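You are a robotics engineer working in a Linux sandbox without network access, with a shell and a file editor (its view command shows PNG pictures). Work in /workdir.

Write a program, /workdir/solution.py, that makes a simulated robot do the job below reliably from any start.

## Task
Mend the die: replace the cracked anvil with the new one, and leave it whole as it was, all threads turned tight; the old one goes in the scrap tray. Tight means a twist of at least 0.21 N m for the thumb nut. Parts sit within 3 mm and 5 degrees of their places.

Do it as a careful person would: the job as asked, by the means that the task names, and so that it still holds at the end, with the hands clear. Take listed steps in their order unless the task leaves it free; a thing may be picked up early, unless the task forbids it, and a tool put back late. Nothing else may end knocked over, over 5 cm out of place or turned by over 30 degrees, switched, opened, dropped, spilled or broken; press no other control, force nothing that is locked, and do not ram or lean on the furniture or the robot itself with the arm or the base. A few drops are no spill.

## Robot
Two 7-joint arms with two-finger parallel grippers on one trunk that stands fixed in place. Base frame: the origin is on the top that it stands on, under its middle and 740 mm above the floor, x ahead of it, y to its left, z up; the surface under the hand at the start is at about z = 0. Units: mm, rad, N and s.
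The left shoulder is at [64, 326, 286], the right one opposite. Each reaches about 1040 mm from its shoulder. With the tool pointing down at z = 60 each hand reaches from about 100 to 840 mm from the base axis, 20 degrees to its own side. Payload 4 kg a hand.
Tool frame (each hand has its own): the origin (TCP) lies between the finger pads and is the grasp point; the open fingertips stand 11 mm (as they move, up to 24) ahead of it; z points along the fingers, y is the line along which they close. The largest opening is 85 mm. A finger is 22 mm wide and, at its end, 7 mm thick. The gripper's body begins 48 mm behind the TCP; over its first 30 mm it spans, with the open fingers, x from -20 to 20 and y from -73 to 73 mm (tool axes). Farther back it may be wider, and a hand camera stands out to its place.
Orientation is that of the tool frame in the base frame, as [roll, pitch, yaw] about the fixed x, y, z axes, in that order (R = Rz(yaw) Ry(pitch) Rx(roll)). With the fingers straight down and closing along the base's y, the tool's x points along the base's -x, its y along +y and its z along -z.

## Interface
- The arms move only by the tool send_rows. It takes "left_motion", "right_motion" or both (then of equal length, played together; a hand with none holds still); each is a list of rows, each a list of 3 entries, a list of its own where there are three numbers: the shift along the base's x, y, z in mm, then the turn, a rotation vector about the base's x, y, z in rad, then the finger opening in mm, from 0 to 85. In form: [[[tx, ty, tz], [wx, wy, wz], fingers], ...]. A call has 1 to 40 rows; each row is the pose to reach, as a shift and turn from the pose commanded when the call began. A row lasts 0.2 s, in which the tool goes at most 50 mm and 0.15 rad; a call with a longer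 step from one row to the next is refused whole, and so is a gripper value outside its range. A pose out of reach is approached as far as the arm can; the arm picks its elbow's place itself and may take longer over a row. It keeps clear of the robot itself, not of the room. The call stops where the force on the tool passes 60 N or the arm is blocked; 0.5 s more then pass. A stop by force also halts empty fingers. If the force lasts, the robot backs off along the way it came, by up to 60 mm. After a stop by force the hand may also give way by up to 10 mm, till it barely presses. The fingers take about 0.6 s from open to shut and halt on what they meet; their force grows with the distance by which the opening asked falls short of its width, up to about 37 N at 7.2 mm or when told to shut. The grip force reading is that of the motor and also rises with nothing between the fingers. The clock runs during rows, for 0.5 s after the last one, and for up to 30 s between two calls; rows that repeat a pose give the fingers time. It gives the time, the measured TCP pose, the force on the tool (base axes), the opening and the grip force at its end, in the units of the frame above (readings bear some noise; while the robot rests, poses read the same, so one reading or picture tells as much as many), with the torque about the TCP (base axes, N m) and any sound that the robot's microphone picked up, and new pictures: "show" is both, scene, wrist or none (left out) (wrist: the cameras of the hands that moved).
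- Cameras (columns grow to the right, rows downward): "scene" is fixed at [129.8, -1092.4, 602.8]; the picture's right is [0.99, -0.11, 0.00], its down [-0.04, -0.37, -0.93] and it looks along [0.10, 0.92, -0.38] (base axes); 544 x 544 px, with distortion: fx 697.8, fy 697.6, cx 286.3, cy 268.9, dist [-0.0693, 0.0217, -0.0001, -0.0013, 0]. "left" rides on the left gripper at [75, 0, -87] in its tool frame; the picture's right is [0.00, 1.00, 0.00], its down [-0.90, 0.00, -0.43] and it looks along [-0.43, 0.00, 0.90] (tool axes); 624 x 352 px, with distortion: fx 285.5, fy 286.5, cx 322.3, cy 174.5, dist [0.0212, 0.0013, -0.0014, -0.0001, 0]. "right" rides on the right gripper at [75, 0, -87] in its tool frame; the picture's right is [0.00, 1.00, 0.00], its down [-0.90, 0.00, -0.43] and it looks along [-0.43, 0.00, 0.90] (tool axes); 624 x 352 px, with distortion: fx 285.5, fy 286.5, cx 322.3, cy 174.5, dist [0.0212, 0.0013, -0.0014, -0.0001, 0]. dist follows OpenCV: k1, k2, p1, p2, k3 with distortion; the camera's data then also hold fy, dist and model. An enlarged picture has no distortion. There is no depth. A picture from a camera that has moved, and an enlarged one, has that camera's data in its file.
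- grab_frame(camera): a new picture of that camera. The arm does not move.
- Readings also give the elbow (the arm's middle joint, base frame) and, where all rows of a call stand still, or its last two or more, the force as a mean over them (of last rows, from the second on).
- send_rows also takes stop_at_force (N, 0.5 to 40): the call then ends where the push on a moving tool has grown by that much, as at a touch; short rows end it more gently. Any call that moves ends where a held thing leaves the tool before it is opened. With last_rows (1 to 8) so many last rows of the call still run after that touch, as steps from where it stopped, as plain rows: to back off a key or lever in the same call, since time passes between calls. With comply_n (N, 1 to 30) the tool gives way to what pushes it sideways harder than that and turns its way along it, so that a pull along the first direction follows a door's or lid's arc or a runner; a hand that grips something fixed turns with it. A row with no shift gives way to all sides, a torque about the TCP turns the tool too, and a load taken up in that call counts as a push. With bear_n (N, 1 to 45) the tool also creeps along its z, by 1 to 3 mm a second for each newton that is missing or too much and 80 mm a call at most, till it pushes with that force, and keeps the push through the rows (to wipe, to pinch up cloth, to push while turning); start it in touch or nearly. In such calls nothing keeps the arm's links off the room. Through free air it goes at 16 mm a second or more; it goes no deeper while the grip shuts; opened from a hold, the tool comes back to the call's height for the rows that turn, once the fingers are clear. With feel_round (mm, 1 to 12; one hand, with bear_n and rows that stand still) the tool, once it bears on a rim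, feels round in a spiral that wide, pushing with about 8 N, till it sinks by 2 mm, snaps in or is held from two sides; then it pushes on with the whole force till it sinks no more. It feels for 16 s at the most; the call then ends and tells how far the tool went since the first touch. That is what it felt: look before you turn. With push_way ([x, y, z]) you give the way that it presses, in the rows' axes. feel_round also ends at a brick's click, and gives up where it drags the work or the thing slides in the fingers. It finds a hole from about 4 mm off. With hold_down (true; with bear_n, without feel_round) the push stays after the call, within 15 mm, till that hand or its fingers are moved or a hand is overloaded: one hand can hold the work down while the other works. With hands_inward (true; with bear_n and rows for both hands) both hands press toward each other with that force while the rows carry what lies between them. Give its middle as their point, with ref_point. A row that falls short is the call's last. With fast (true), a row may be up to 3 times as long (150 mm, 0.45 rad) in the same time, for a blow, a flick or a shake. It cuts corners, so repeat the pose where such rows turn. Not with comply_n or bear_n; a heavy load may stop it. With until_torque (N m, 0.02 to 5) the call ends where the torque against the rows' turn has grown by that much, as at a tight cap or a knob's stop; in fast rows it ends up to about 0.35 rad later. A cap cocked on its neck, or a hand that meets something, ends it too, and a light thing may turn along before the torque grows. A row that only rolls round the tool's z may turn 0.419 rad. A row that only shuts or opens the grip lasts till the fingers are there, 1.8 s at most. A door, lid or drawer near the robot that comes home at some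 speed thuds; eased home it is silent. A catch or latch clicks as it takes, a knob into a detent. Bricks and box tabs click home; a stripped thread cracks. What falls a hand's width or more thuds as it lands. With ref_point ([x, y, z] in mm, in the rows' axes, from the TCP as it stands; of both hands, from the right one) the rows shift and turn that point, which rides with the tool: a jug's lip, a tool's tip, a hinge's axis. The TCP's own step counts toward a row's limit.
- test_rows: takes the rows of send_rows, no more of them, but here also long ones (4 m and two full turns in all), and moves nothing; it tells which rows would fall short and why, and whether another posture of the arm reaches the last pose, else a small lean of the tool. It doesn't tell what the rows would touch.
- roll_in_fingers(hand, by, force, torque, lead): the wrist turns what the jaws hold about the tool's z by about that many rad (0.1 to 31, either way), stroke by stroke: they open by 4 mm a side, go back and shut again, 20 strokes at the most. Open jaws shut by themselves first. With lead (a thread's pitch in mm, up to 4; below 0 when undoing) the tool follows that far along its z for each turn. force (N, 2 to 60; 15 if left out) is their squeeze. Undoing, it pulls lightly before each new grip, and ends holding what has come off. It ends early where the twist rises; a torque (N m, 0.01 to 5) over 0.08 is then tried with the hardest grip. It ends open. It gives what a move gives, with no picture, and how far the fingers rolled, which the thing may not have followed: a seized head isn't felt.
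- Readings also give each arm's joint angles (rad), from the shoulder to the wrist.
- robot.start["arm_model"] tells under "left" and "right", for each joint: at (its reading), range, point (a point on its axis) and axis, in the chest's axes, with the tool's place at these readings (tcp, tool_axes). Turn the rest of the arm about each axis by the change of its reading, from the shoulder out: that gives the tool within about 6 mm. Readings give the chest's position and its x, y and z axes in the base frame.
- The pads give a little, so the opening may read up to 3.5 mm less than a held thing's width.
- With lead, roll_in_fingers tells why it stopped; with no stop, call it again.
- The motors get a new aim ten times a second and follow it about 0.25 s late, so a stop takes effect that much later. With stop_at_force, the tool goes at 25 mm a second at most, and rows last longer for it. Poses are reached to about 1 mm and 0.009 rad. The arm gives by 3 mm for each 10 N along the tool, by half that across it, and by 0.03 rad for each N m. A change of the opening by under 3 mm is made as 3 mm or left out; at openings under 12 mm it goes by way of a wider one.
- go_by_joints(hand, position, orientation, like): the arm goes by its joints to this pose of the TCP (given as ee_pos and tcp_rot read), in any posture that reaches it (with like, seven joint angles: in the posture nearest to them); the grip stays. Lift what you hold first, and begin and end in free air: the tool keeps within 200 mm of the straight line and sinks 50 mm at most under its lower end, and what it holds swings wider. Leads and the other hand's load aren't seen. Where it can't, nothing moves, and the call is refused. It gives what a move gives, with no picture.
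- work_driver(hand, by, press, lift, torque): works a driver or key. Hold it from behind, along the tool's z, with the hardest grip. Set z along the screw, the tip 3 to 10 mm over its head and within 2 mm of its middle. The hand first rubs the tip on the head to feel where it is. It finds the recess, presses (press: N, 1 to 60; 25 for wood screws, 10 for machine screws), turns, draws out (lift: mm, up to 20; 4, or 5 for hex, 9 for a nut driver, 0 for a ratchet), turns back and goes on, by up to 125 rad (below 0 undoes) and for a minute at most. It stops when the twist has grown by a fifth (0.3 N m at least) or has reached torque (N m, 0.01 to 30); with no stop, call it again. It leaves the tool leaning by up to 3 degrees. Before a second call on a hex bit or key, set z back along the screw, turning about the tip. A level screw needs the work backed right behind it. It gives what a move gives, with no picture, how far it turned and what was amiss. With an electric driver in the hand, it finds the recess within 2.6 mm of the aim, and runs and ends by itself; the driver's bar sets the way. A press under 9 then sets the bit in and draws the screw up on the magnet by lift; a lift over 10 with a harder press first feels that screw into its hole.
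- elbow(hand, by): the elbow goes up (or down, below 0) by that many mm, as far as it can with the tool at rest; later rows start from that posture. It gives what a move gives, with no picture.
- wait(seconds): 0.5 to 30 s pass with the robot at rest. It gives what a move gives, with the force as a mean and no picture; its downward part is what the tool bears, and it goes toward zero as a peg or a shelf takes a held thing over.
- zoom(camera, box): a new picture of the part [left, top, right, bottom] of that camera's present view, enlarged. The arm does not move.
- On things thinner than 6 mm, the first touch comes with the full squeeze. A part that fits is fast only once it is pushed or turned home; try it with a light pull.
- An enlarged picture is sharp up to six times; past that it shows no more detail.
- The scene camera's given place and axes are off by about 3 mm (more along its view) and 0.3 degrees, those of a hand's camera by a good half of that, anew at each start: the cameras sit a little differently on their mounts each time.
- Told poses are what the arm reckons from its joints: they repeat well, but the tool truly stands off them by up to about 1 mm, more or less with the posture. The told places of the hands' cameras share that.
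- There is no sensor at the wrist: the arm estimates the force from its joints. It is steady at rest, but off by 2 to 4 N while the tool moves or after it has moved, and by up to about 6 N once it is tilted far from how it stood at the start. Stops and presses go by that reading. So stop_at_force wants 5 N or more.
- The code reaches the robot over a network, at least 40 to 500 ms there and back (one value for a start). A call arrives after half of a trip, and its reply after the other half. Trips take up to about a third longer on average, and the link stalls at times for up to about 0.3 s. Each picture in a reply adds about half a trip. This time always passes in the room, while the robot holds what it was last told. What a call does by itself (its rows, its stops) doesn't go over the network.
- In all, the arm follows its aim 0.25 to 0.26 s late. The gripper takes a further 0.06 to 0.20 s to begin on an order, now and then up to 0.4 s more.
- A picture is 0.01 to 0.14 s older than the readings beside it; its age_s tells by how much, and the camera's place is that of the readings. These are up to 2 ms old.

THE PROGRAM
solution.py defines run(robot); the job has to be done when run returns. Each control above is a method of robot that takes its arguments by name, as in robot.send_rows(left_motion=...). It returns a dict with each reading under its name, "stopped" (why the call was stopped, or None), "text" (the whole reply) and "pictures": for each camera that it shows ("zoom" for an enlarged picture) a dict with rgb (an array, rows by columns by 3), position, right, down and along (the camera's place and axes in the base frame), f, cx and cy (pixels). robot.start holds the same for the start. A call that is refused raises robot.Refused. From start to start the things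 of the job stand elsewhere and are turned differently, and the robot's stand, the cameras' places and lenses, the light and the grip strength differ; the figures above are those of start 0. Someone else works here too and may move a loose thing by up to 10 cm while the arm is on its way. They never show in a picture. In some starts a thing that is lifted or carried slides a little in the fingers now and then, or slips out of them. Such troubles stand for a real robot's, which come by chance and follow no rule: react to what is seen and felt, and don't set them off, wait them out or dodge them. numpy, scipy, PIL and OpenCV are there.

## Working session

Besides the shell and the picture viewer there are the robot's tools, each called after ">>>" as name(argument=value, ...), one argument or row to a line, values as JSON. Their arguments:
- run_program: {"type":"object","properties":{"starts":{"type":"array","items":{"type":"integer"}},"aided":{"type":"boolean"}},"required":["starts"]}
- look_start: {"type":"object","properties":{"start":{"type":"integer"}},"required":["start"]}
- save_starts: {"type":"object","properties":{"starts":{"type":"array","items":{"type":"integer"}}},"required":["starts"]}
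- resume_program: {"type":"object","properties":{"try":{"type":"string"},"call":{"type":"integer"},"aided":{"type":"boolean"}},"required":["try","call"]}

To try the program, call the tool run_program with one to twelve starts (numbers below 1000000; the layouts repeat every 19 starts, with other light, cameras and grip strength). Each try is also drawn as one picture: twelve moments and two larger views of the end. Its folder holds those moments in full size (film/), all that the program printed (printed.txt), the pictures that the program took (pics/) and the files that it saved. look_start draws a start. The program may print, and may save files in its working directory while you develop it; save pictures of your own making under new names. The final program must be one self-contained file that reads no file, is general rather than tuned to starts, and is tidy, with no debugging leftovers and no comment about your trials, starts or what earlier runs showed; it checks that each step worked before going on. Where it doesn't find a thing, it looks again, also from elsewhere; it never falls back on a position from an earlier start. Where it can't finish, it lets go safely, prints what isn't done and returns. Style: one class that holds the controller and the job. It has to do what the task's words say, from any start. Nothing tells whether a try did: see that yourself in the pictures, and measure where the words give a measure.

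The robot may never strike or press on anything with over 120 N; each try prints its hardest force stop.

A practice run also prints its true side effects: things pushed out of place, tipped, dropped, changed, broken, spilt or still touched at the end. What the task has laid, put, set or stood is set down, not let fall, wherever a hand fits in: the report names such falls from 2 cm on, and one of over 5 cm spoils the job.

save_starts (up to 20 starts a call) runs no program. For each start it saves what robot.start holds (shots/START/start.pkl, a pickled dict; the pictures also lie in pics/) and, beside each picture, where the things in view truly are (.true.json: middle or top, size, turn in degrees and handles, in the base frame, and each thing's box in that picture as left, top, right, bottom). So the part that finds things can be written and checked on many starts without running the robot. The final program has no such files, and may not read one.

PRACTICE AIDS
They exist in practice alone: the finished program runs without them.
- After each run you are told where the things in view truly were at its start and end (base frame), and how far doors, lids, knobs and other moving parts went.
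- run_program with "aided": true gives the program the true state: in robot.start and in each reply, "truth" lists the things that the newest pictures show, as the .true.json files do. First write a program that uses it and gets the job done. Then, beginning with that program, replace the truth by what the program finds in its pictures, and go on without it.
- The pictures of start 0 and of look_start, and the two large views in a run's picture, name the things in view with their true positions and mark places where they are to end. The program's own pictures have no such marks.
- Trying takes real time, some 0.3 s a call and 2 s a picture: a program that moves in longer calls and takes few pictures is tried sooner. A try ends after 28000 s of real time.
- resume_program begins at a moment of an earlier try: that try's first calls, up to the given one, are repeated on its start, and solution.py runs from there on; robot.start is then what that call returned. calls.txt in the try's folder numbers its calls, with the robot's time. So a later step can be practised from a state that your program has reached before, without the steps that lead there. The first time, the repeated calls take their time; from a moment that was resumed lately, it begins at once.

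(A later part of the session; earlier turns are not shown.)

```bash
cd /workdir; sed -n 1,480p src/d_class.py
```

```text
# ---------------------------------------------------------------- the job

TIGHTENING_TORQUE = 0.45
ATTEMPTS = 7


def thing(name, form, seat=None):
    """Something on the bench; seat is where it belongs in the frame of the die's shoe.

    pose is None while it is lost, and doubtful while it has not been seen from close by.
    undisturbed marks the parts that still sit on the die as they were found.
    """
    return SimpleNamespace(name=name, shape=form, seat=seat, pose=None, last_seen=np.array([400.0, 0.0, 0.0]),
                           doubtful=False, on_die=False, undisturbed=False)


class DieMender:
    """Drives the arms, keeps track of the things on the bench and does the job."""

    def __init__(self, robot):
        self.robot = robot
        self.reading = robot.start
        self.lenses = robot.start["pictures"]
        self.hand = "right"
        self.aims = {hand: self.tool(hand) for hand in SIDES}
        self.openings = dict.fromkeys(SIDES, 85)
        self.mount_errors = {}
        self.held = self.grip = self.width = None
        self.free = np.zeros(MAP_PLACES.shape[:2], bool)
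        self.clutter = np.zeros(MAP_PLACES.shape[:2], np.float32)

        self.body = thing("robot", ROBOT_BODY)
        self.body.pose = np.eye(4)
        self.shoe = thing("die", SHOE)
        self.tray = thing("scrap tray", TRAY)
        self.leaflet = thing("leaflet", LEAFLET)
        self.old_anvil = thing("cracked anvil", OLD_ANVIL, pose_at(z=16))
        self.new_anvil = thing("new anvil", NEW_ANVIL, pose_at(z=16))
        self.stripper = thing("stripper plate", STRIPPER, pose_at(z=34))
        self.punch = thing("punch plate", PUNCH, pose_at(z=56))
        self.springs = [thing(f"spring {k}", SPRING, pose_at(x, z=40)) for k, x in enumerate(PILLARS, 1)]
        self.nuts = [thing(f"thumb nut {k}", NUT, pose_at(x, z=86)) for k, x in enumerate(PILLARS, 1)]
        self.stack = [self.stripper, *self.springs, self.punch, *self.nuts]
        for part in (self.old_anvil, *self.stack):
            part.on_die = part.undisturbed = True
        self.things = [self.body, self.tray, self.shoe, self.leaflet, self.old_anvil, self.new_anvil, *self.stack]

    # ------------------------------------------------------------ controller

    @property
    def aim(self):
        """The pose last commanded to the working hand."""
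        return self.aims[self.hand]

    @property
    def gap(self):
        return self.reading[f"{self.hand}_finger_gap"]

    def tool(self, hand=None):
        """The measured pose of a hand."""
        hand = hand or self.hand
        return pose_at(*self.reading[f"{hand}_ee_pos"], *self.reading[f"{hand}_tcp_rot"][::-1])

    def command(self, control, ends_at=None, **arguments):
        """Runs a control of the robot and returns why it stopped early, if it did."""
        self.reading = getattr(self.robot, control)(**arguments)
        stopped = self.reading["stopped"]
        self.aims[self.hand] = self.tool() if stopped or ends_at is None else ends_at
        if self.held:
            self.held.pose = self.tool() @ self.grip
            if self.gap < self.width - 4.5:
                part, self.held = self.held, None
                self.lose(part)
                raise RuntimeError(f"the {part.name} slipped out of the fingers")
        return stopped

    def send(self, rows, ends_at, **options):
        return self.command("send_rows", ends_at, **{f"{self.hand}_motion": rows}, **options)

    def follow(self, waypoints, pace=35.0, **options):
        """Moves through the waypoints by at most pace mm a row; returns why it stopped, if it did."""
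        poses = [self.aim]
        for waypoint in waypoints:
            start, step = poses[-1], between(poses[-1], waypoint)
            count = int(max(np.linalg.norm(step[:3]) / pace, np.linalg.norm(step[3:]) / 0.125)) + 1
            poses += [nudged(start, step * k / count) for k in range(1, count + 1)]
        for first in range(1, len(poses), 40):
            batch = poses[first:first + 40]
            stopped = self.send(as_rows(self.aim, batch, self.openings[self.hand]), batch[-1], **options)
            if stopped:
                return stopped
        return None

    def probe(self, goal, limit, pace=5.0):
        """Goes straight to the goal unless the push grows by limit first; tells if it did."""
        start, step = self.aim, between(self.aim, goal)
        stopped = self.follow([goal], pace, stop_at_force=limit)
        if stopped and "row's line" in self.reading["text"]:
            share = between(start, self.tool())[:3] @ step[:3] / max(step[:3] @ step[:3], 1.0)
            self.aims[self.hand] = nudged(start, step * share)
        return bool(stopped)

    def slide(self, height, limit, pace=5.0):
        """Probes straight up or down by this much."""
        return self.probe(shifted(self.aim, height * UP), limit, pace)

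    def set_fingers(self, opening):
        self.openings[self.hand] = min(opening, 85)
        self.follow([self.aim])

    def twist(self):
        """The tool's twist from the arm's bearing, on the side of the circle where the wrist is wound."""
        joint = SIDES[self.hand] * self.reading[f"{self.hand}_joint angles"][6]
        twist = polar(self.hand, self.aim)[2]
        return twist if abs(twist) < TWIST_LIMIT else joint + wrap(twist - joint)

    def roll_to(self, twist, lead=0.0):
        """Rolls the upright tool to this twist, following a thread of this pitch."""
        angle = twist - self.twist()
        step = np.r_[lead * angle / (2 * PI) * UP, -angle * self.aim[:3, 2]]
        count = int(abs(angle) / 0.4) + 1
        rows = [[(step[:3] * k / count).tolist(), (step[3:] * k / count).tolist(), self.openings[self.hand]]
                for k in range(1, count + 1)]
        stopped = self.send(rows, nudged(self.aim, step))
        if stopped:
            raise RuntimeError(f"the wrist was stopped: {stopped}")

    # ------------------------------------------------------------ getting about

    def placed_things(self, ignore=()):
        return [item for item in self.things
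                if item.pose is not None and item is not self.held and all(item is not other for other in ignore)]

    def die_things(self):
        return [self.shoe] + [item for item in self.things if item.on_die]

    def relief(self, margin, ignore=()):
        """Map of how high things stand, each widened by the margin."""
        heights = self.clutter.copy()
        for item in self.placed_things(ignore):
            points = apply(item.pose, item.shape.cloud)
            col, row = np.rint(cells(points)).astype(int).clip(0, np.array(heights.shape[::-1]) - 1).T
            np.maximum.at(heights, (row, col), points[:, 2].astype(np.float32))
        return cv2.dilate(heights, disc(round(margin / CELL)))

    def safe_relief(self):
        """The relief that the hand keeps over on its way."""
        return np.maximum(self.relief(12) + 10, 38)

    def hand_cloud(self, opening=None):
        """Points all over the working hand and what it holds, in the tool frame."""
        cloud = hand_shape(round(self.gap if opening is None else opening)).cloud
        return np.r_[cloud, apply(self.grip, self.held.shape.cloud)] if self.held else cloud

    @staticmethod
    def headroom(pose, cloud, relief):
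        points = apply(pose, cloud)
        return np.min(points[:, 2] - sample(relief, cells(points)))

    def route(self, goal, bulge, cloud, relief):
        """Poses that swing round the shoulder to the goal, lifted over what stands in the way."""
        start, end = polar(self.hand, self.aim), polar(self.hand, goal)
        start[2] = self.twist()
        change = end - start
        count = int(max((apart(self.aim, goal) + 2 * abs(bulge)) / 22,
                        np.linalg.norm([change[0] + change[2], *change[3:]]) / 0.11)) + 1
        track = np.linspace(start, end, count + 1)
        track[:, 1] += bulge * np.sin(np.linspace(0, PI, count + 1))
        poses = [from_polar(self.hand, *point) for point in track]
        lowest = maximum_filter1d([-self.headroom(pose, cloud, relief) for pose in poses], 3)
        lowest[[0, -1]] = np.maximum(lowest[[0, -1]], [self.aim[2, 3], goal[2, 3]])
        return [shifted(pose, height * UP) for pose, height in zip(poses, taut(lowest))]

    def travel(self, goal, opening=85):
        """Goes through free air to the goal, or as low over it as is clear; tells if there was a way."""
        opening = 0 if self.held else opening
        cloud = np.r_[self.hand_cloud(), self.hand_cloud(None if self.held else opening)]
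        relief = self.safe_relief()
        routes = []
        for bulge in (0, -60, 60, -130, 130, -220, 220) if apart(self.aim, goal) > 60 else (0,):
            poses = self.route(goal, bulge, cloud, relief)
            if all(effort(self.hand, pose) < np.inf for pose in poses[2:] + poses[-1:]):
                routes.append((max(pose[2, 3] for pose in poses) + abs(bulge) / 2, poses))
        for _, poses in sorted(routes, key=lambda entry: entry[0]):
            rows = as_rows(self.aim, poses[:-1:max(3, len(poses) // 12)] + poses[-1:], opening)
            if "fall short" not in self.robot.test_rows(**{f"{self.hand}_motion": rows})["text"]:
                self.openings[self.hand] = opening
                stopped = self.follow(poses + poses[-1:])
                if stopped:
                    raise RuntimeError(f"the arm was stopped on its way: {stopped}")
                return True
        return False

    def go_over(self, goal, height, opening=85):
        if goal is None or not self.travel(shifted(goal, height * UP), opening):
            raise RuntimeError("no clear way for the arm")

    def withdraw(self):
        """Takes the working hand up and out to its own side."""
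        for distance in (390, 330, 450):
            if self.travel(shifted(from_polar(self.hand, -0.5 * SIDES[self.hand], distance, 0), 440 * UP)):
                return
        raise RuntimeError("no clear way for the arm")

    def use(self, hand):
        """Makes this the working hand, with the other one out of its way."""
        if hand != self.hand:
            self.withdraw()
            self.hand = hand
        if hand not in self.mount_errors and self.shoe.pose is not None:
            self.calibrate()

    def nearest_hand(self, *places):
        """The hand that works most easily over these places."""
        def strain(hand):
            distances = [np.linalg.norm(place[:2] - SHOULDERS[hand][:2]) for place in places]
            return np.maximum(0, np.abs(np.subtract(distances, 470)) - 130).sum() + 15 * (hand != self.hand)
        return min(SIDES, key=strain)

    # ------------------------------------------------------------ looking

    def look(self, item=None):
        """A picture from the working hand, enlarged on the item if one is given."""
        lens = as_view(self.lenses[self.hand])
        frame = np.array(lens.rgb.shape[1::-1])
        low, high = np.zeros(2), frame
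        if item:
            pixels = project(lens, apply(item.pose, item.shape.corners), self.tool() @ CAMERA_IN_TOOL)
            low, high = (pixels.min(0) - 30).clip(0, frame), (pixels.max(0) + 30).clip(0, frame)
            size = frame * np.clip(max((high - low) / frame), 0.33, 1.0)
            low = ((low + high - size) / 2).clip(0, frame - size)
            high = low + size
        box = [int(value) for value in (*low, *high)]
        view = as_view(self.robot.zoom(camera=self.hand, box=box)["pictures"]["zoom"])
        view.camera = nudged(view.camera, self.mount_errors.get(self.hand, np.zeros(6)), view.camera[:3, :3])
        view.fine = view.rgb.astype(np.float32)
        view.colours = colour_masks(view.rgb)
        view.colours["floor"] &= item is None
        border = 1.8 * pixels_per_mm(view, self.tool()[:3, 3])
        view.fingers = grown(silhouette(view, hand_shape(round(self.gap)).solids[:4], self.tool()), border)
        view.covered = view.fingers.copy()
        if self.held:
            view.covered |= grown(silhouette(view, self.held.shape.solids, self.held.pose), 2 * border)
        return view

    def peer(self, point, distance, twist, pitch=0.0):
        """Points the camera at a place from about this distance, twist and pitch; tells if it could."""
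        bearing = polar(self.hand, pose_at(*point, roll=PI))[0]
        cloud, relief = self.hand_cloud(85), self.safe_relief()
        options = []
        for turn, tip, farther, ahead in itertools.product(
                (0, -0.4, 0.4, -0.9, 0.9, -1.6, 1.6), (0, -0.25, 0.25, -0.55, 0.55), (0, -25, 50), (0, -40, 40)):
            target = apply(CAMERA_IN_TOOL, [0, ahead, distance + farther])
            tool = pose_at(*point, bearing + twist + turn, pitch + tip, PI) @ pose_at(*-target)
            cost = effort(self.hand, tool) / 4 + abs(turn) + 4 * abs(tip) + abs(farther) / 40 + abs(ahead) / 60
            if cost < np.inf:
                options.append((cost, tool))
        options.sort(key=lambda option: option[0])
        clear = (tool for _, tool in options if self.headroom(tool, cloud, relief) > -15)
        return any(self.travel(tool) for tool in itertools.islice(clear, 8))

    def look_around(self, point, distance, item=None):
        """Pictures of a place from all sides that the arm can get to."""
        twists = np.array([2.3, 0.8, -0.8, -2.3]) * (1 if self.twist() > 0 else -1)
        views = [self.look(item) for twist in twists if self.peer(point, distance, twist)]
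        if not views:
            raise RuntimeError("no way to get a look")
        return views

    def hidden_in(self, view, ignore=()):
        """The pixels that show the hand or known things."""
        known = np.zeros_like(view.covered)
        for item in self.placed_things(ignore):
            known |= silhouette(view, item.shape.solids, item.pose)
        return view.covered | grown(known, 3)

    def evidence(self, view, item):
        """How each pixel speaks for showing this thing: from 1 for its colour to -1 for the bench."""
        shade, own = view.colours["shade"], view.colours[item.shape.colour]
        weights = np.where(view.colours["bench"], np.where(shade < 0.6, -0.4, -1.0), 0.3)
        blind = view.covered | view.colours["floor"]
        for other in self.placed_things([item]):
            known = grown(silhouette(view, other.shape.solids, other.pose), 3)
            weights[known] = -0.3
            if other is self.shoe and item is self.new_anvil and known.any():
                blind |= known & (shade < 1.25 * np.median(shade[known]))
            elif other is self.body or other is self.leaflet or other.shape.colour == item.shape.colour:
                blind |= known
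        return np.where(blind, 0, np.where(own, 1, weights)).astype(np.float32)

    def candidates(self, item, views, attitudes=(np.eye(4),), heights=(0,)):
        """(score, pose) pairs, best first, for where a thing may be in the views."""
        evidence = [self.evidence(view, item) for view in views]
        relief, found = self.relief(2, [item]), []
        for fit, pose in match_silhouette(views, evidence, item.shape, attitudes, heights):
            middle = apply(pose, item.shape.middle)
            lowest = apply(pose, item.shape.corners)[:, 2].min()
            afloat = min(abs(lowest), abs(self.headroom(pose, item.shape.cloud, relief)), 8) * (len(attitudes) > 1)
            fit -= 0.015 * afloat + 0.2 * (sample(self.clutter, cells(middle[None]))[0] > 0)
            if fit > 0.45:
                found.append((fit - np.linalg.norm((middle - item.last_seen)[:2]) / 2500, pose))
        return sorted(found, key=lambda entry: -entry[0])

    def fallen_candidates(self, part, views):
        """The candidates for a part that may lie any way up, on the bench or on the die."""
        heights = {0, TRAY_FLOOR, POCKET_RIM} | {round(item.seat[2, 3] + item.shape.height)
                                                 for item in self.die_things()[1:] if item is not part}
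        return self.candidates(part, views, part.shape.attitudes, sorted(heights))

    def spot(self, item, views):
        """Places a lost thing roughly where the views show it; tells if they do."""
        found = self.candidates(item, views) if item.seat is None else self.fallen_candidates(item, views)
        if found and item is self.shoe:
            reference = next((part.pose for part in self.stack if part.on_die), found[0][1])
            self.place_die(min((found[0][1] @ pose_at(yaw=turn) for turn in (0, PI)),
                               key=lambda pose: abs(wrap(yaw_of(pose) - yaw_of(reference)))))
        elif found:
            item.pose, item.doubtful = found[0][1], True
        return bool(found)

    def match(self, views, items, spread, axes=np.eye(3)):
        """Fits the items, as one body, to the edges: the share that matches, their motion and the camera's.

        spread is the likely error along and about the axes, and may go on with that of the camera.
        """
        points = np.concatenate([apply(item.pose, item.shape.rim_points) for item in items])
        ways = np.concatenate([item.shape.rim_ways @ item.pose[:3, :3].T for item in items])
        frame = pose_at(*points.mean(0))
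        frame[:3, :3] = axes
        spread = np.pad(np.array(spread, float), (0, 12 - len(spread)))

        def motion(state):
            return nudged(frame, state[:6], axes) @ np.linalg.inv(frame)

        def attempt(state):
            moved, seen, rims = apply(motion(state), points), [], []
            for view in views:
                mask = view.fingers if items[0] is self.held else view.covered
                shows = ~sample(np.pad(mask[4:-4, 4:-4], 4, constant_values=True), project(view, moved), True)
                for item in self.placed_things(items):
                    shows &= ~blocked(moved, view.camera[:3, 3], item.shape, item.pose)
                for item in items:
                    shows &= ~blocked(moved, view.camera[:3, 3], item.shape, motion(state) @ item.pose)
                if shows.sum() >= 20:
                    seen.append(view)
                    rims.append((points[shows], ways[shows]))
            return match_edges(seen, rims, frame, spread, state) if seen else (state, 0.0)

        stride = np.r_[np.full(3, 5.0), np.full(3, 7 / np.linalg.norm(points - points.mean(0), axis=1).max())]
        counts = np.floor(2 * spread[:6] / stride).astype(int)
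        starts = sorted(itertools.product(*(range(-n, n + 1) for n in counts)), key=np.linalg.norm)
        state, share = np.zeros(12), 0.0
        for start in starts[:80]:
            state, share = max((state, share), attempt(np.r_[start * stride, np.zeros(6)]), key=lambda r: r[1])
            if share > 0.85:
                break
        state, share = attempt(state)
        return share, motion(state), state[6:]

    def measure(self, views, part, spread, axes=np.eye(3)):
        """Corrects the pose of a part from its edges; tells if they matched."""
        share, motion, _ = self.match(views, [part], spread, axes)
        if share > 0.55:
            part.pose = motion @ part.pose
        return share > 0.55

    def measure_die(self, views, spread=(6, 6, 0.3, 0, 0, 0.04)):
        """Corrects the pose of the die, and returns the error of the camera's mount."""
        items = [self.shoe] + [item for item in self.things if item.undisturbed]
        share, motion, mount_error = self.match(views, items, spread)
        if share < 0.55:
            raise RuntimeError("the die is not where it was")
        for item in self.die_things():
            item.pose = motion @ item.pose
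        return mount_error

    def measure_grip(self):
        """Finds how the held part sits between the fingers; tells if it could be made out."""
        part, views, axes = self.held, [self.look(self.held)], self.tool()[:3, :3]
        firm = self.match(views, [part], (2, 0.4, 0.15, 0, 0.002, 0), axes)
        slid = self.match(views, [part], (5, 0.4, 5, 0, 0.15, 0), axes)
        share, motion, _ = firm if firm[0] > slid[0] - 0.1 else slid
        if share < 0.55:
            self.set_fingers(0)
            return False
        part.pose = motion @ part.pose
        self.grip = np.linalg.inv(self.tool()) @ part.pose
        return True

    def place_die(self, pose):
        self.shoe.pose = pose
        for part in self.die_things()[1:]:
            part.pose = pose @ part.seat

    def calibrate(self):
        """Finds how the camera sits on the working hand from views of the die from all sides."""
        views = self.look_around(apply(self.shoe.pose, [0, 0, 55]), 220, self.shoe)
        self.measure_die(views[:1], (8, 8, 1.5, 0, 0, 0.05))
        self.measure_die(views, (3, 3, 1.5, 0, 0, 0.02))
        for item in self.die_things()[::-1]:
            item.pose = shifted(item.pose, -self.shoe.pose[2, 3] * UP)
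        self.mount_errors[self.hand] = self.measure_die(views, (3, 3, 0, 0, 0, 0.02, 2, 2, 2, 0.004, 0.004, 0.004))

    def map_bench(self, views):
        """Notes where the bench is bare, and how high the unknown things on it may stand."""
        def seen(masks, height=0.0):
            return np.any([on_map(view, mask, height) for view, mask in zip(views, masks)], axis=0)

        other = [opened(~view.colours["bench"] & ~self.hidden_in(view)) for view in views]
        green = [view.colours["bench"] & ~view.covered for view in views]
        bare = seen(green)
        taken = opened(seen(other) & ~bare)
        self.free = (self.free | bare) & ~taken
        self.clutter[bare] = 0
        if len(views) > 1:
            taken = opened(taken & ~seen([view.colours["floor"] for view in views]))
            for height in (16, 35, 70, 110, 280):
                self.clutter[taken] = height
                taken &= ~seen(green, height)

    def overview(self, ahead):
        """Pictures of the whole bench from both hands, held high and this far ahead."""
        views = []
        for self.hand in SIDES:
            self.openings[self.hand] = 85
            self.follow([shifted(self.aim, max(0, 420 - self.aim[2, 3]) * UP)])
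        for self.hand in sorted(SIDES, key=lambda hand: SIDES[hand] * self.tool(hand)[1, 3]):
            side = SIDES[self.hand]
            tool = pose_at(ahead, -300 * side, 460, -side * PI / 2, 0, PI)
            bearing, _, twist, _, _ = polar(self.hand, tool)
            self.command("go_by_joints", hand=self.hand, position=tool[:3, 3].tolist(),
                         orientation=[PI, 0, -side * PI / 2],
                         like=[side * bearing, 0.3, 0, 1.3, 0, 1.6, side * twist])
        for self.hand in SIDES:
            for shift in (250, -250):
                views.append(self.look())
                self.follow([shifted(self.aim, [0, shift * SIDES[self.hand], 0])])
        return views

    def survey(self):
        """Finds the tray, the die, the leaflet and the new anvil, and maps the bench."""
        views = []
        for ahead in (450, 580, 330):
            views += self.overview(ahead)
            self.tray.pose = self.leaflet.pose = self.new_anvil.pose = None
            self.spot(self.tray, views)
            plates = self.candidates(self.punch, views, heights=self.punch.seat[2, 3:])
            if plates:
                self.place_die(plates[0][1] @ np.linalg.inv(self.punch.seat))
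                if self.spot(self.leaflet, views) and (np.linalg.inv(self.leaflet.pose) @ self.shoe.pose)[1, 3] > 0:
                    self.leaflet.pose = self.leaflet.pose @ pose_at(yaw=PI)
                self.new_anvil.pose = next((pose for _, pose in self.candidates(self.new_anvil, views)), None)
            if all(item.pose is not None for item in self.things):
                break
        if self.shoe.pose is None:
            raise RuntimeError("the die is not to be seen")
        self.map_bench(views)
        first = self.nearest_hand(*(nut.pose[:3, 3] for nut in self.nuts))
        self.hand, = set(SIDES) - {first}
        self.use(first)

    @staticmethod
    def lose(item):
        item.last_seen, item.pose = apply(item.pose, item.shape.middle), None
        item.on_die = item.undisturbed = False

    def is_gone(self, item, views):
        """Whether the views show bare bench where a thing should be."""
        pixels = np.concatenate([
            view.colours["bench"][silhouette(view, item.shape.solids, item.pose) & ~self.hidden_in(view, [item])]
            for view in views])
        return len(pixels) > 100 and pixels.mean() > (0.7 if item is self.new_anvil else 0.4)

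    def take_stock(self, place, distance=340):
        """Looks over the bench round a place, finds again what has moved or fallen there and maps it anew."""
        views = self.look_around(np.r_[place[:2], 0], distance)
        for item in self.placed_things([self.body]):
            if not item.on_die and self.is_gone(item, views):
```

```bash
cd /workdir; sed -n 481,939p src/d_class.py
```

```text
                self.lose(item)
        for item in self.things:
            if item.pose is None:
                self.spot(item, views)
        self.map_bench(views)

    def find(self, item):
        """Makes sure that a thing has a place, by looking for it in a widening round if it is lost."""
        for offset, distance in [((0, 0), 340), ((0, 0), 480)] + [(step, 420) for step in ring(220, corners=6)]:
            place = item.last_seen[:2] + offset
            if item.pose is None and np.linalg.norm(place - (450, 0)) < 600:
                self.use(self.nearest_hand(place))
                with contextlib.suppress(RuntimeError):
                    self.take_stock(place, distance)
        if item.pose is None:
            raise RuntimeError(f"the {item.name} is not to be found")

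    def examine(self, part, tool):
        """Looks from close by, with the hand turned as in this pose, where exactly an upright part is."""
        if not self.peer(apply(part.pose, [0, 0, part.shape.height]), 185, *polar(self.hand, tool)[2:4]):
            raise RuntimeError(f"no way to look at the {part.name}")
        if part.on_die:
            self.measure_die([self.look(self.shoe)])
        else:
            spread = (5, 5, 0.3, 0, 0, 0 if part.shape.round else 0.1)
            part.doubtful = not self.measure([self.look(part)], part, spread)

    def inspect(self, part):
        """Finds exactly how a doubtful part lies, whichever way up, from close views all round it."""
        if not part.doubtful:
            return
        expected = part.pose
        part.last_seen = apply(part.pose, part.shape.middle)
        self.use(self.nearest_hand(part.last_seen))
        views = self.look_around(part.last_seen, 210, part)
        trials = []
        for score, pose in self.fallen_candidates(part, views)[:10] + [(0.2, expected)]:
            part.pose = tidied(part.shape, pose)
            share, motion, _ = self.match(views, [part], (2, 2, 2, 0.04, 0.04, 0.04))
            trials.append((score + max(0, share - 0.4), motion @ part.pose if share > 0.55 else part.pose))
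        score, pose = max(trials, key=lambda trial: trial[0])
        part.pose = tidied(part.shape, pose)
        if score < 0.4:
            self.lose(part)
            raise RuntimeError(f"the {part.name} is not where it was")
        offset = np.linalg.inv(self.shoe.pose @ part.seat) @ part.pose
        part.doubtful = False
        part.on_die = bool(apart(offset, np.eye(4)) < 2.5 and tilt_of(offset) < 0.08
                           and (part.shape.round or abs(np.sin(yaw_of(offset))) < 0.06)
                           and -2.5 < offset[2, 3] < self.guided_length(part) - 2)

    # ------------------------------------------------------------ choosing poses

    def guided_length(self, part):
        """How far the part slides along the pillars, or into the pocket, on its way to its seat."""
        if part is self.old_anvil or part is self.new_anvil:
            return POCKET_RIM - part.seat[2, 3]
        return STUD_TOP - part.seat[2, 3] - (16 if part is self.punch else 0)

    def over_its_seat(self, part):
        """How high a part on the die stands over its seat."""
        return part.pose[2, 3] - (self.shoe.pose @ part.seat)[2, 3]

    def cheapest(self, options, cloud, relief):
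        """Of (cost, tool pose) pairs, the cheapest that the arm reaches and that is clear."""
        for cost, tool in sorted((option for option in options if option[0] < np.inf), key=lambda o: o[0]):
            if self.headroom(tool, cloud, relief) > -0.5:
                return cost, tool
        return np.inf, None

    def at_seat(self, part, hand, grip, width, relief):
        """The cost and the best tool pose for putting a part that is held thus on its seat."""
        options = []
        for turn in np.arange(16) * PI / 8 if part.shape.round else (0, PI):
            tool = self.shoe.pose @ part.seat @ pose_at(yaw=turn) @ np.linalg.inv(grip)
            reversed_plate = turn > 0 and (part is self.stripper or part is self.punch)
            twisting = abs(polar(hand, tool)[2] - polar(hand, part.pose @ np.linalg.inv(grip))[2])
            cost = effort(hand, tool, self.guided_length(part) + 15) + 4 * reversed_plate + 0.2 * twisting
            options.append((cost, tool))
        return self.cheapest(options, hand_shape(round(width) + 10).cloud, relief - 3 * (part is self.held))

    def at_tray(self, part, hand, grip, width, relief):
        """The cost and the best tool pose for setting a part that is held thus down in the tray."""
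        options = []
        for turn, pitch in itertools.product(np.arange(16) * PI / 8, np.arange(-6, 7) * 0.15):
            tool = pose_at(yaw=yaw_of(self.tray.pose) + turn, pitch=pitch, roll=PI)
            for along in (0, -18, 18):
                place = apply(self.tray.pose @ pose_at(yaw=turn), [along, 0, TRAY_FLOOR])
                pose = pose_at(*place) @ standing(part.shape, tool @ grip) @ np.linalg.inv(grip)
                options.append((effort(hand, pose, 45) + 4 * abs(pitch) + abs(along) / 20, pose))
        cloud = np.r_[hand_shape(round(width) + 10).cloud, apply(grip, part.shape.cloud)]
        return self.cheapest(options, cloud, cv2.dilate(relief, disc(3)))

    def held_at(self, onward):
        """The tool pose that takes the held part to the place that onward plans for, or None."""
        return onward(self.held, self.hand, self.grip, self.width, self.relief(4))[1]

    def grasps(self, part, onward, hands):
        """Ways to take a part, best first; the direct ones can take it on to where onward plans for."""
        relief = self.relief(4, [part])
        rise = self.guided_length(part) + 15 if part.on_die else 45
        options = []
        for hold in part.shape.holds:
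            tool, grip = part.pose @ hold.tool, np.linalg.inv(hold.tool)
            if lean_of(tool) > LEAN_LIMIT or part.on_die and not hold.square:
                continue
            costs = {hand: effort(hand, tool, rise) for hand in hands}
            if min(costs.values()) == np.inf or any(
                    self.headroom(tool, hand_shape(round(hold.width) + extra).cloud, relief) < -0.3 for extra in (0, 10)):
                continue
            attitude = resting(part.shape, grip, round(hold.width))
            detour = np.inf if attitude is None else 7 * bool(onward) + 6 * tilt_of(attitude)
            for hand, cost in costs.items():
                further = np.inf
                if onward and hold.square and cost < np.inf:
                    further = onward(part, hand, grip, hold.width, relief)[0] / 2
                cost += hold.cost + min(further, detour) + 2.5 * (hand != self.hand)
                cost += 0.05 * abs(polar(hand, tool)[2] - self.twist())
                if cost < np.inf:
                    options.append(SimpleNamespace(cost=cost, hand=hand, hold=hold, direct=further < detour))
        return sorted(options, key=lambda option: option.cost)

    def free_spots(self, attitude, goal):
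        """Poses for the held part on bare bench within reach of the goal, best first."""
        part = self.held
        bare = cv2.medianBlur((self.free & (self.relief(2) == 0)).view(np.uint8), 5)
        room = cv2.distanceTransform(bare, cv2.DIST_L2, 5) * CELL
        places = MAP_PLACES[::6, ::6][room[::6, ::6] > 35]
        cost = np.linalg.norm(places - part.pose[:2, 3], axis=1) + np.linalg.norm(places - goal[:2], axis=1) / 2
        for hand in {self.hand, self.nearest_hand(goal)}:
            cost += 4 * np.maximum(0, np.abs(np.linalg.norm(places - SHOULDERS[hand][:2], axis=1) - 470) - 140)
        loose = self.relief(part.shape.corners[:, 1].max() + 10, self.die_things()) > 0
        way = part.pose[:2, 3] + np.linspace(0.2, 0.9, 8)[:, None, None] * (places - part.pose[:2, 3])
        cost += 25 * sample(loose, cells(way)).sum(0)
        outline = part.shape.cloud[::len(part.shape.cloud) // 60]
        options = []
        for turn in np.arange(-3, 5) * PI / 4:
            pose = pose_at(yaw=yaw_of(self.aim) - yaw_of(attitude @ np.linalg.inv(self.grip)) + turn) @ attitude
            space = sample(room, cells(places[:, None] + apply(pose, outline)[:, :2])).min(1)
            price = cost + 20 * abs(turn) - 2 * np.minimum(space, 55)
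            options += [(price[k], k, pose) for k in np.flatnonzero(space > 26)]
        cloud, relief = hand_shape(round(self.width) + 10).cloud, self.relief(14)
        spots = []
        for price, k, pose in sorted(options, key=lambda option: option[0]):
            pose = shifted(pose, np.r_[places[k], 0])
            tool = pose @ np.linalg.inv(self.grip)
            strain = effort(self.hand, tool, 45) - 5 * lean_of(tool)
            if strain < np.inf and abs(polar(self.hand, tool)[2]) < 2.4 and self.headroom(tool, cloud, relief) > -4:
                spots.append((price + 40 * strain, pose))
                if len(spots) > 200:
                    break
        return [pose for _, pose in sorted(spots, key=lambda spot: spot[0])]

    # ------------------------------------------------------------ handling parts

    def close_on(self, part, width):
        self.set_fingers(0)
        if abs(self.gap - width) > 3.5:
            part.doubtful = not part.undisturbed
            raise RuntimeError(f"the fingers did not close on the {part.name}")

    def reach_for(self, part, tool, width):
        """Brings the open fingers in around a part; tells if the arm has a way there."""
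        above = tool @ pose_at(z=-30)
        if not self.travel(above, width + 10):
            return False
        if self.aim[2, 3] > above[2, 3] + 1 and self.probe(above, 10) or self.probe(tool, 10):
            if np.linalg.norm(between(self.tool(), tool)[:3]) > 3:
                part.doubtful = not part.undisturbed
                raise RuntimeError(f"the fingers met something on the way to the {part.name}")
        return True

    def back_off(self):
        """Opens the fingers a little and draws the hand back."""
        self.held = None
        if self.gap > 3:
            self.set_fingers(self.gap + (0 if self.openings[self.hand] else 10))
        self.probe(self.aim @ pose_at(z=-30), 20)

    def lift(self):
        """Raises the held part straight up, clear of what is under it or goes through it."""
        sunk = -self.headroom(self.held.pose, self.held.shape.cloud, self.relief(2))
        if self.slide(max(15, sunk + 6), 30):
            raise RuntimeError(f"the {self.held.name} sticks")

    def pick(self, part, onward=None):
        """Takes a part off the bench or the die; tells if the grip suits where it is to go on to."""
        choices = self.grasps(part, onward, SIDES)
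        if choices:
            self.use(choices[0].hand)
            if part.on_die or self.stands(part):
                self.examine(part, part.pose @ choices[0].hold.tool)
        if part.doubtful:
            raise RuntimeError(f"the {part.name} is not where it was")
        if part.on_die and part.shape is NUT:
            tool, width, direct = self.unscrew(part), NUT_WIDTH, False
        else:
            for choice in self.grasps(part, onward, [self.hand])[:15]:
                tool, width, direct = part.pose @ choice.hold.tool, choice.hold.width, choice.direct
                if self.reach_for(part, tool, width):
                    break
            else:
                raise RuntimeError(f"no hand can get at the {part.name}")
            self.close_on(part, width)
        self.held, self.width, self.grip = part, width, np.linalg.inv(tool) @ part.pose
        self.grip[[0, 2], 3] = (np.linalg.inv(self.tool()) @ part.pose)[[0, 2], 3]
        self.lift()
        part.on_die = part.undisturbed = False
        return direct

    @staticmethod
    def stands(part):
        """Whether a part is upright on the bench."""
        return tilt_of(part.pose) < 0.02 and abs(part.pose[2, 3]) < 2

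    def set_down(self, tool):
        """Lowers the held part until it stands and lets go; tells if that was near this tool pose."""
        self.probe(shifted(tool, 7 * UP), 8)
        for _ in range(3):
            touched = self.slide(tool[2, 3] - 10 - self.aim[2, 3], 6, pace=2)
            if self.tool()[2, 3] < tool[2, 3] + 3:
                break
        if not touched or self.tool()[2, 3] > tool[2, 3] + 4:
            self.lift()
            return False
        self.back_off()
        return True

    def put_aside(self, goal):
        """Stands the held part on a bare spot of the bench, as near to upright as the grip allows."""
        part = self.held
        for _ in range(6):
            attitude = resting(part.shape, self.grip, round(self.width))
            if attitude is None:
                attitude = standing(part.shape, pose_at(roll=PI) @ self.grip)
            for pose in self.free_spots(attitude, goal)[:1]:
                if self.travel(shifted(pose @ np.linalg.inv(self.grip), 40 * UP)):
                    self.map_bench([self.look()])
                    if sample(self.free, cells(apply(pose, part.shape.cloud))).mean() > 0.97:
                        if tilt_of(pose) < 0.02:
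                            self.measure_grip()
                        if self.set_down(pose @ np.linalg.inv(self.grip)):
                            part.pose, part.doubtful = pose, tilt_of(pose) > 0.02
                            if not part.doubtful:
                                self.examine(part, self.aim)
                            return
                self.free &= np.linalg.norm(MAP_PLACES - pose[:2, 3], axis=-1) > 40
        raise RuntimeError(f"no free spot for the {part.name}")

    def locate(self, part):
        """Makes sure that it is known exactly how a part lies."""
        self.find(self.shoe)
        self.find(part)
        self.inspect(part)

    def fetch(self, part, onward, goal):
        """Gets a part into a hand that can take it to its goal, by way of the bench if need be."""
        for _ in range(6):
            if self.pick(part, onward):
                return
            self.put_aside(goal)
            self.locate(part)
        raise RuntimeError(f"the {part.name} can't be brought within reach")

    def grip_nut(self, nut, twist):
        """Brings the open fingers down around a nut on its stud, and returns the tool pose."""
        yaw = polar(self.hand, nut.pose)[0] + twist
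        tool = pose_at(*nut.pose[:3, 3], yaw, roll=PI) @ pose_at(z=-3.2 - fingertips(NUT_WIDTH))
        if not self.reach_for(nut, tool, NUT_WIDTH):
            raise RuntimeError(f"no hand can get at the {nut.name}")
        return tool

    def stroke(self, nut, angle):
        """Takes a new grip on a nut and turns it by this angle, up its stud if that is positive."""
        if self.openings[self.hand] == 0:
            self.set_fingers(NUT_WIDTH + 10)
            self.roll_to(-angle / 2)
        self.close_on(nut, NUT_WIDTH)
        self.roll_to(angle / 2, THREAD_PITCH)
        rise = min(angle * THREAD_PITCH / (2 * PI), THREAD_LENGTH - self.over_its_seat(nut))
        nut.pose = shifted(nut.pose, rise * UP)

    def unscrew(self, nut):
        """Turns a nut off its stud, stroke by stroke; ends holding it and returns the tool pose."""
        self.grip_nut(nut, -STROKE_LIMIT)
        nut.undisturbed = False
        for _ in range(16):
            self.stroke(nut, 2 * STROKE_LIMIT)
            if self.over_its_seat(nut) > THREAD_LENGTH - 0.01:
                start, before = self.aim, self.tool()[2, 3]
                self.slide(4, 12, pace=1)
                if self.tool()[2, 3] > before + 2.5:
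                    nut.pose = shifted(nut.pose, (self.tool()[2, 3] - before) * UP)
                    return self.aim
                self.follow([start], 2)
        raise RuntimeError(f"the {nut.name} does not come off")

    def insert(self, part, rest):
        """Lowers the held part into the pocket or over the pillars, till it stands this high over its seat."""
        entry = self.guided_length(part)
        self.go_over(self.held_at(self.at_seat), entry + 12)
        tool = self.held_at(self.at_seat) if self.measure_grip() else None
        if tool is None:
            raise RuntimeError(f"the {part.name} sits badly in the fingers")
        self.follow([shifted(tool, (entry + 10) * UP), shifted(tool, (entry + 4) * UP)], 6)
        self.slide(-9, 6, pace=2)
        for _ in range(3):
            height = self.over_its_seat(part)
            if height > rest + 9 and entry - height > 3:
                self.slide(rest + 7 - height, 12, pace=4)
            if not self.slide(rest - 5 - self.over_its_seat(part), 7, pace=2) and self.over_its_seat(part) < rest - 4:
                break
            if self.over_its_seat(part) > rest + 2:
                self.send([[[0, 0, 0], [0, 0, 0], 0]] * 2, None, bear_n=8, feel_round=4)
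            if self.over_its_seat(part) < rest + 2:
                return
        raise RuntimeError(f"the {part.name} does not go onto its seat")

    def check_seated(self, part, rest):
        """Looks whether a part stands this high over its seat."""
        seated = shifted(self.shoe.pose @ part.seat, rest * UP)
        part.pose, part.on_die = seated, True
        if not self.peer(apply(seated, [0, 0, part.shape.height]), 190, *polar(self.hand, self.aim)[2:4]):
            raise RuntimeError(f"no way to look at the {part.name}")
        matched = self.measure([self.look(part)], part, (1.5, 1.5, 1, 0, 0, 0 if part.shape.round else 0.01))
        if not matched or np.linalg.norm(between(seated, part.pose)[:3]) > 3:
            part.doubtful = True
            raise RuntimeError(f"the {part.name} does not seem to be on its seat")
        part.pose = seated

    # ------------------------------------------------------------ the steps of the job

    def take_off(self, part):
        for _ in range(6):
            self.locate(part)
            if not part.on_die and self.stands(part):
                return
            self.pick(part)
            self.put_aside(self.shoe.pose[:3, 3])
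        raise RuntimeError(f"the {part.name} can't be stood on the bench")

    def scrap(self, part):
        self.find(self.tray)
        self.locate(part)
        if not self.in_tray(part):
            self.fetch(part, self.at_tray, self.tray.pose[:3, 3])
            for _ in range(3):
                self.go_over(self.held_at(self.at_tray), 38)
                before = self.tray.pose
                self.lose(self.tray)
                if not self.spot(self.tray, [self.look()]):
                    raise RuntimeError("the scrap tray is not where it was")
                if apart(before, self.tray.pose) < 12:
                    break
            self.measure_grip()
            self.go_over(self.held_at(self.at_tray), 38)
            if not self.set_down(self.held_at(self.at_tray)):
                raise RuntimeError(f"the {part.name} did not touch down in the tray")
            self.lose(part)
            if not (self.peer(self.tray.pose[:3, 3], 260, *polar(self.hand, self.aim)[2:4])
                    and self.spot(part, [self.look()]) and self.in_tray(part)):
                raise RuntimeError(f"the {part.name} is not to be seen in the tray")

    def in_tray(self, part):
        x, y, z = apply(np.linalg.inv(self.tray.pose) @ part.pose, part.shape.middle)
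        return abs(x) < 48 and abs(y) < 40 and z < 32

    def put_on(self, part):
        rest = THREAD_LENGTH if part.shape is NUT else 0.0
        self.locate(part)
        if not (part.on_die and self.over_its_seat(part) < rest + 2.5):
            self.fetch(part, self.at_seat, self.shoe.pose[:3, 3])
            self.insert(part, rest)
            self.back_off()
            self.check_seated(part, rest)

    def approach_nut(self, nut, twist):
        """Brings the better hand down around a nut on its stud, after a fresh look at the die."""
        self.use(self.nearest_hand(nut.pose[:3, 3]))
        self.examine(nut, from_polar(self.hand, 0, 400, twist))
        self.grip_nut(nut, twist)

    def run_down(self, nut):
        """Screws a nut down to just over the plate; to tighten one alone would tip the stack."""
        angle = (self.over_its_seat(nut) - 0.6) * 2 * PI / THREAD_PITCH
        strokes = int(np.ceil(angle / (2 * STROKE_LIMIT)))
        if strokes > 0:
            self.approach_nut(nut, angle / strokes / 2)
            for _ in range(strokes):
                self.stroke(nut, -angle / strokes)
            self.back_off()

    def tighten(self):
        """Tightens the nuts in turn, till one of them no longer gives after the other has taken the torque."""
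        was_tight = False
        for nut in self.nuts[::-1] * 8:
            self.approach_nut(nut, 0)
            stopped = self.command("roll_in_fingers", hand=self.hand, by=5, force=30, lead=THREAD_PITCH,
                                   torque=TIGHTENING_TORQUE)
            tight, rolled = "torque asked" in (stopped or ""), abs(self.reading["fingers rolled"])
            self.back_off()
            nut.pose = self.shoe.pose @ nut.seat
            if was_tight and tight and rolled < 0.7:
                return
            was_tight = tight
        raise RuntimeError("the nuts do not get tight")

    def check_die(self):
        for part in (self.punch, *self.nuts):
            self.check_seated(part, 0.0)

    def regroup(self):
        """After a setback, frees the hand and looks at what has changed around it."""
        place = self.aim[:3, 3]
        if self.held and not self.held.on_die:
            self.lift()
            self.put_aside(place)
        else:
            self.back_off()
        if self.shoe.pose is not None:
            self.take_stock(place)

    def persist(self, step, *parts):
        """Does a step, trying again after setbacks; tells if it got done."""
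        for attempt in range(ATTEMPTS):
            try:
                if attempt:
                    self.regroup()
                step(*parts)
                return True
            except (RuntimeError, self.robot.Refused) as trouble:
                print(f"Setback: {trouble}.")
        return False

    def stand_clear(self):
        """Sets down what the hand may still hold, and takes the hand away."""
        with contextlib.suppress(RuntimeError, self.robot.Refused):
            if self.held:
                self.slide(-self.held.pose[2, 3] - 10, 8, pace=3)
                self.back_off()
        with contextlib.suppress(RuntimeError, self.robot.Refused):
            self.withdraw()

    def mend(self):
        steps = [("find the things", self.survey)]
        steps += [(f"take off the {part.name}", self.take_off, part) for part in reversed(self.stack)]
        steps += [("scrap the cracked anvil", self.scrap, self.old_anvil)]
        for part in (self.new_anvil, *self.stack):
            steps += [(f"put on the {part.name}", self.put_on, part)]
            steps += [(f"run down the {part.name}", self.run_down, part)] if part.shape is NUT else []
        steps += [("tighten the nuts", self.tighten), ("check the die", self.check_die)]
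        while steps and self.persist(*steps[0][1:]):
            steps.pop(0)
        self.stand_clear()
        print("Not done: " + ", ".join(step[0] for step in steps) + "." if steps else "The die is mended.")


def run(robot):
    DieMender(robot).mend()
```

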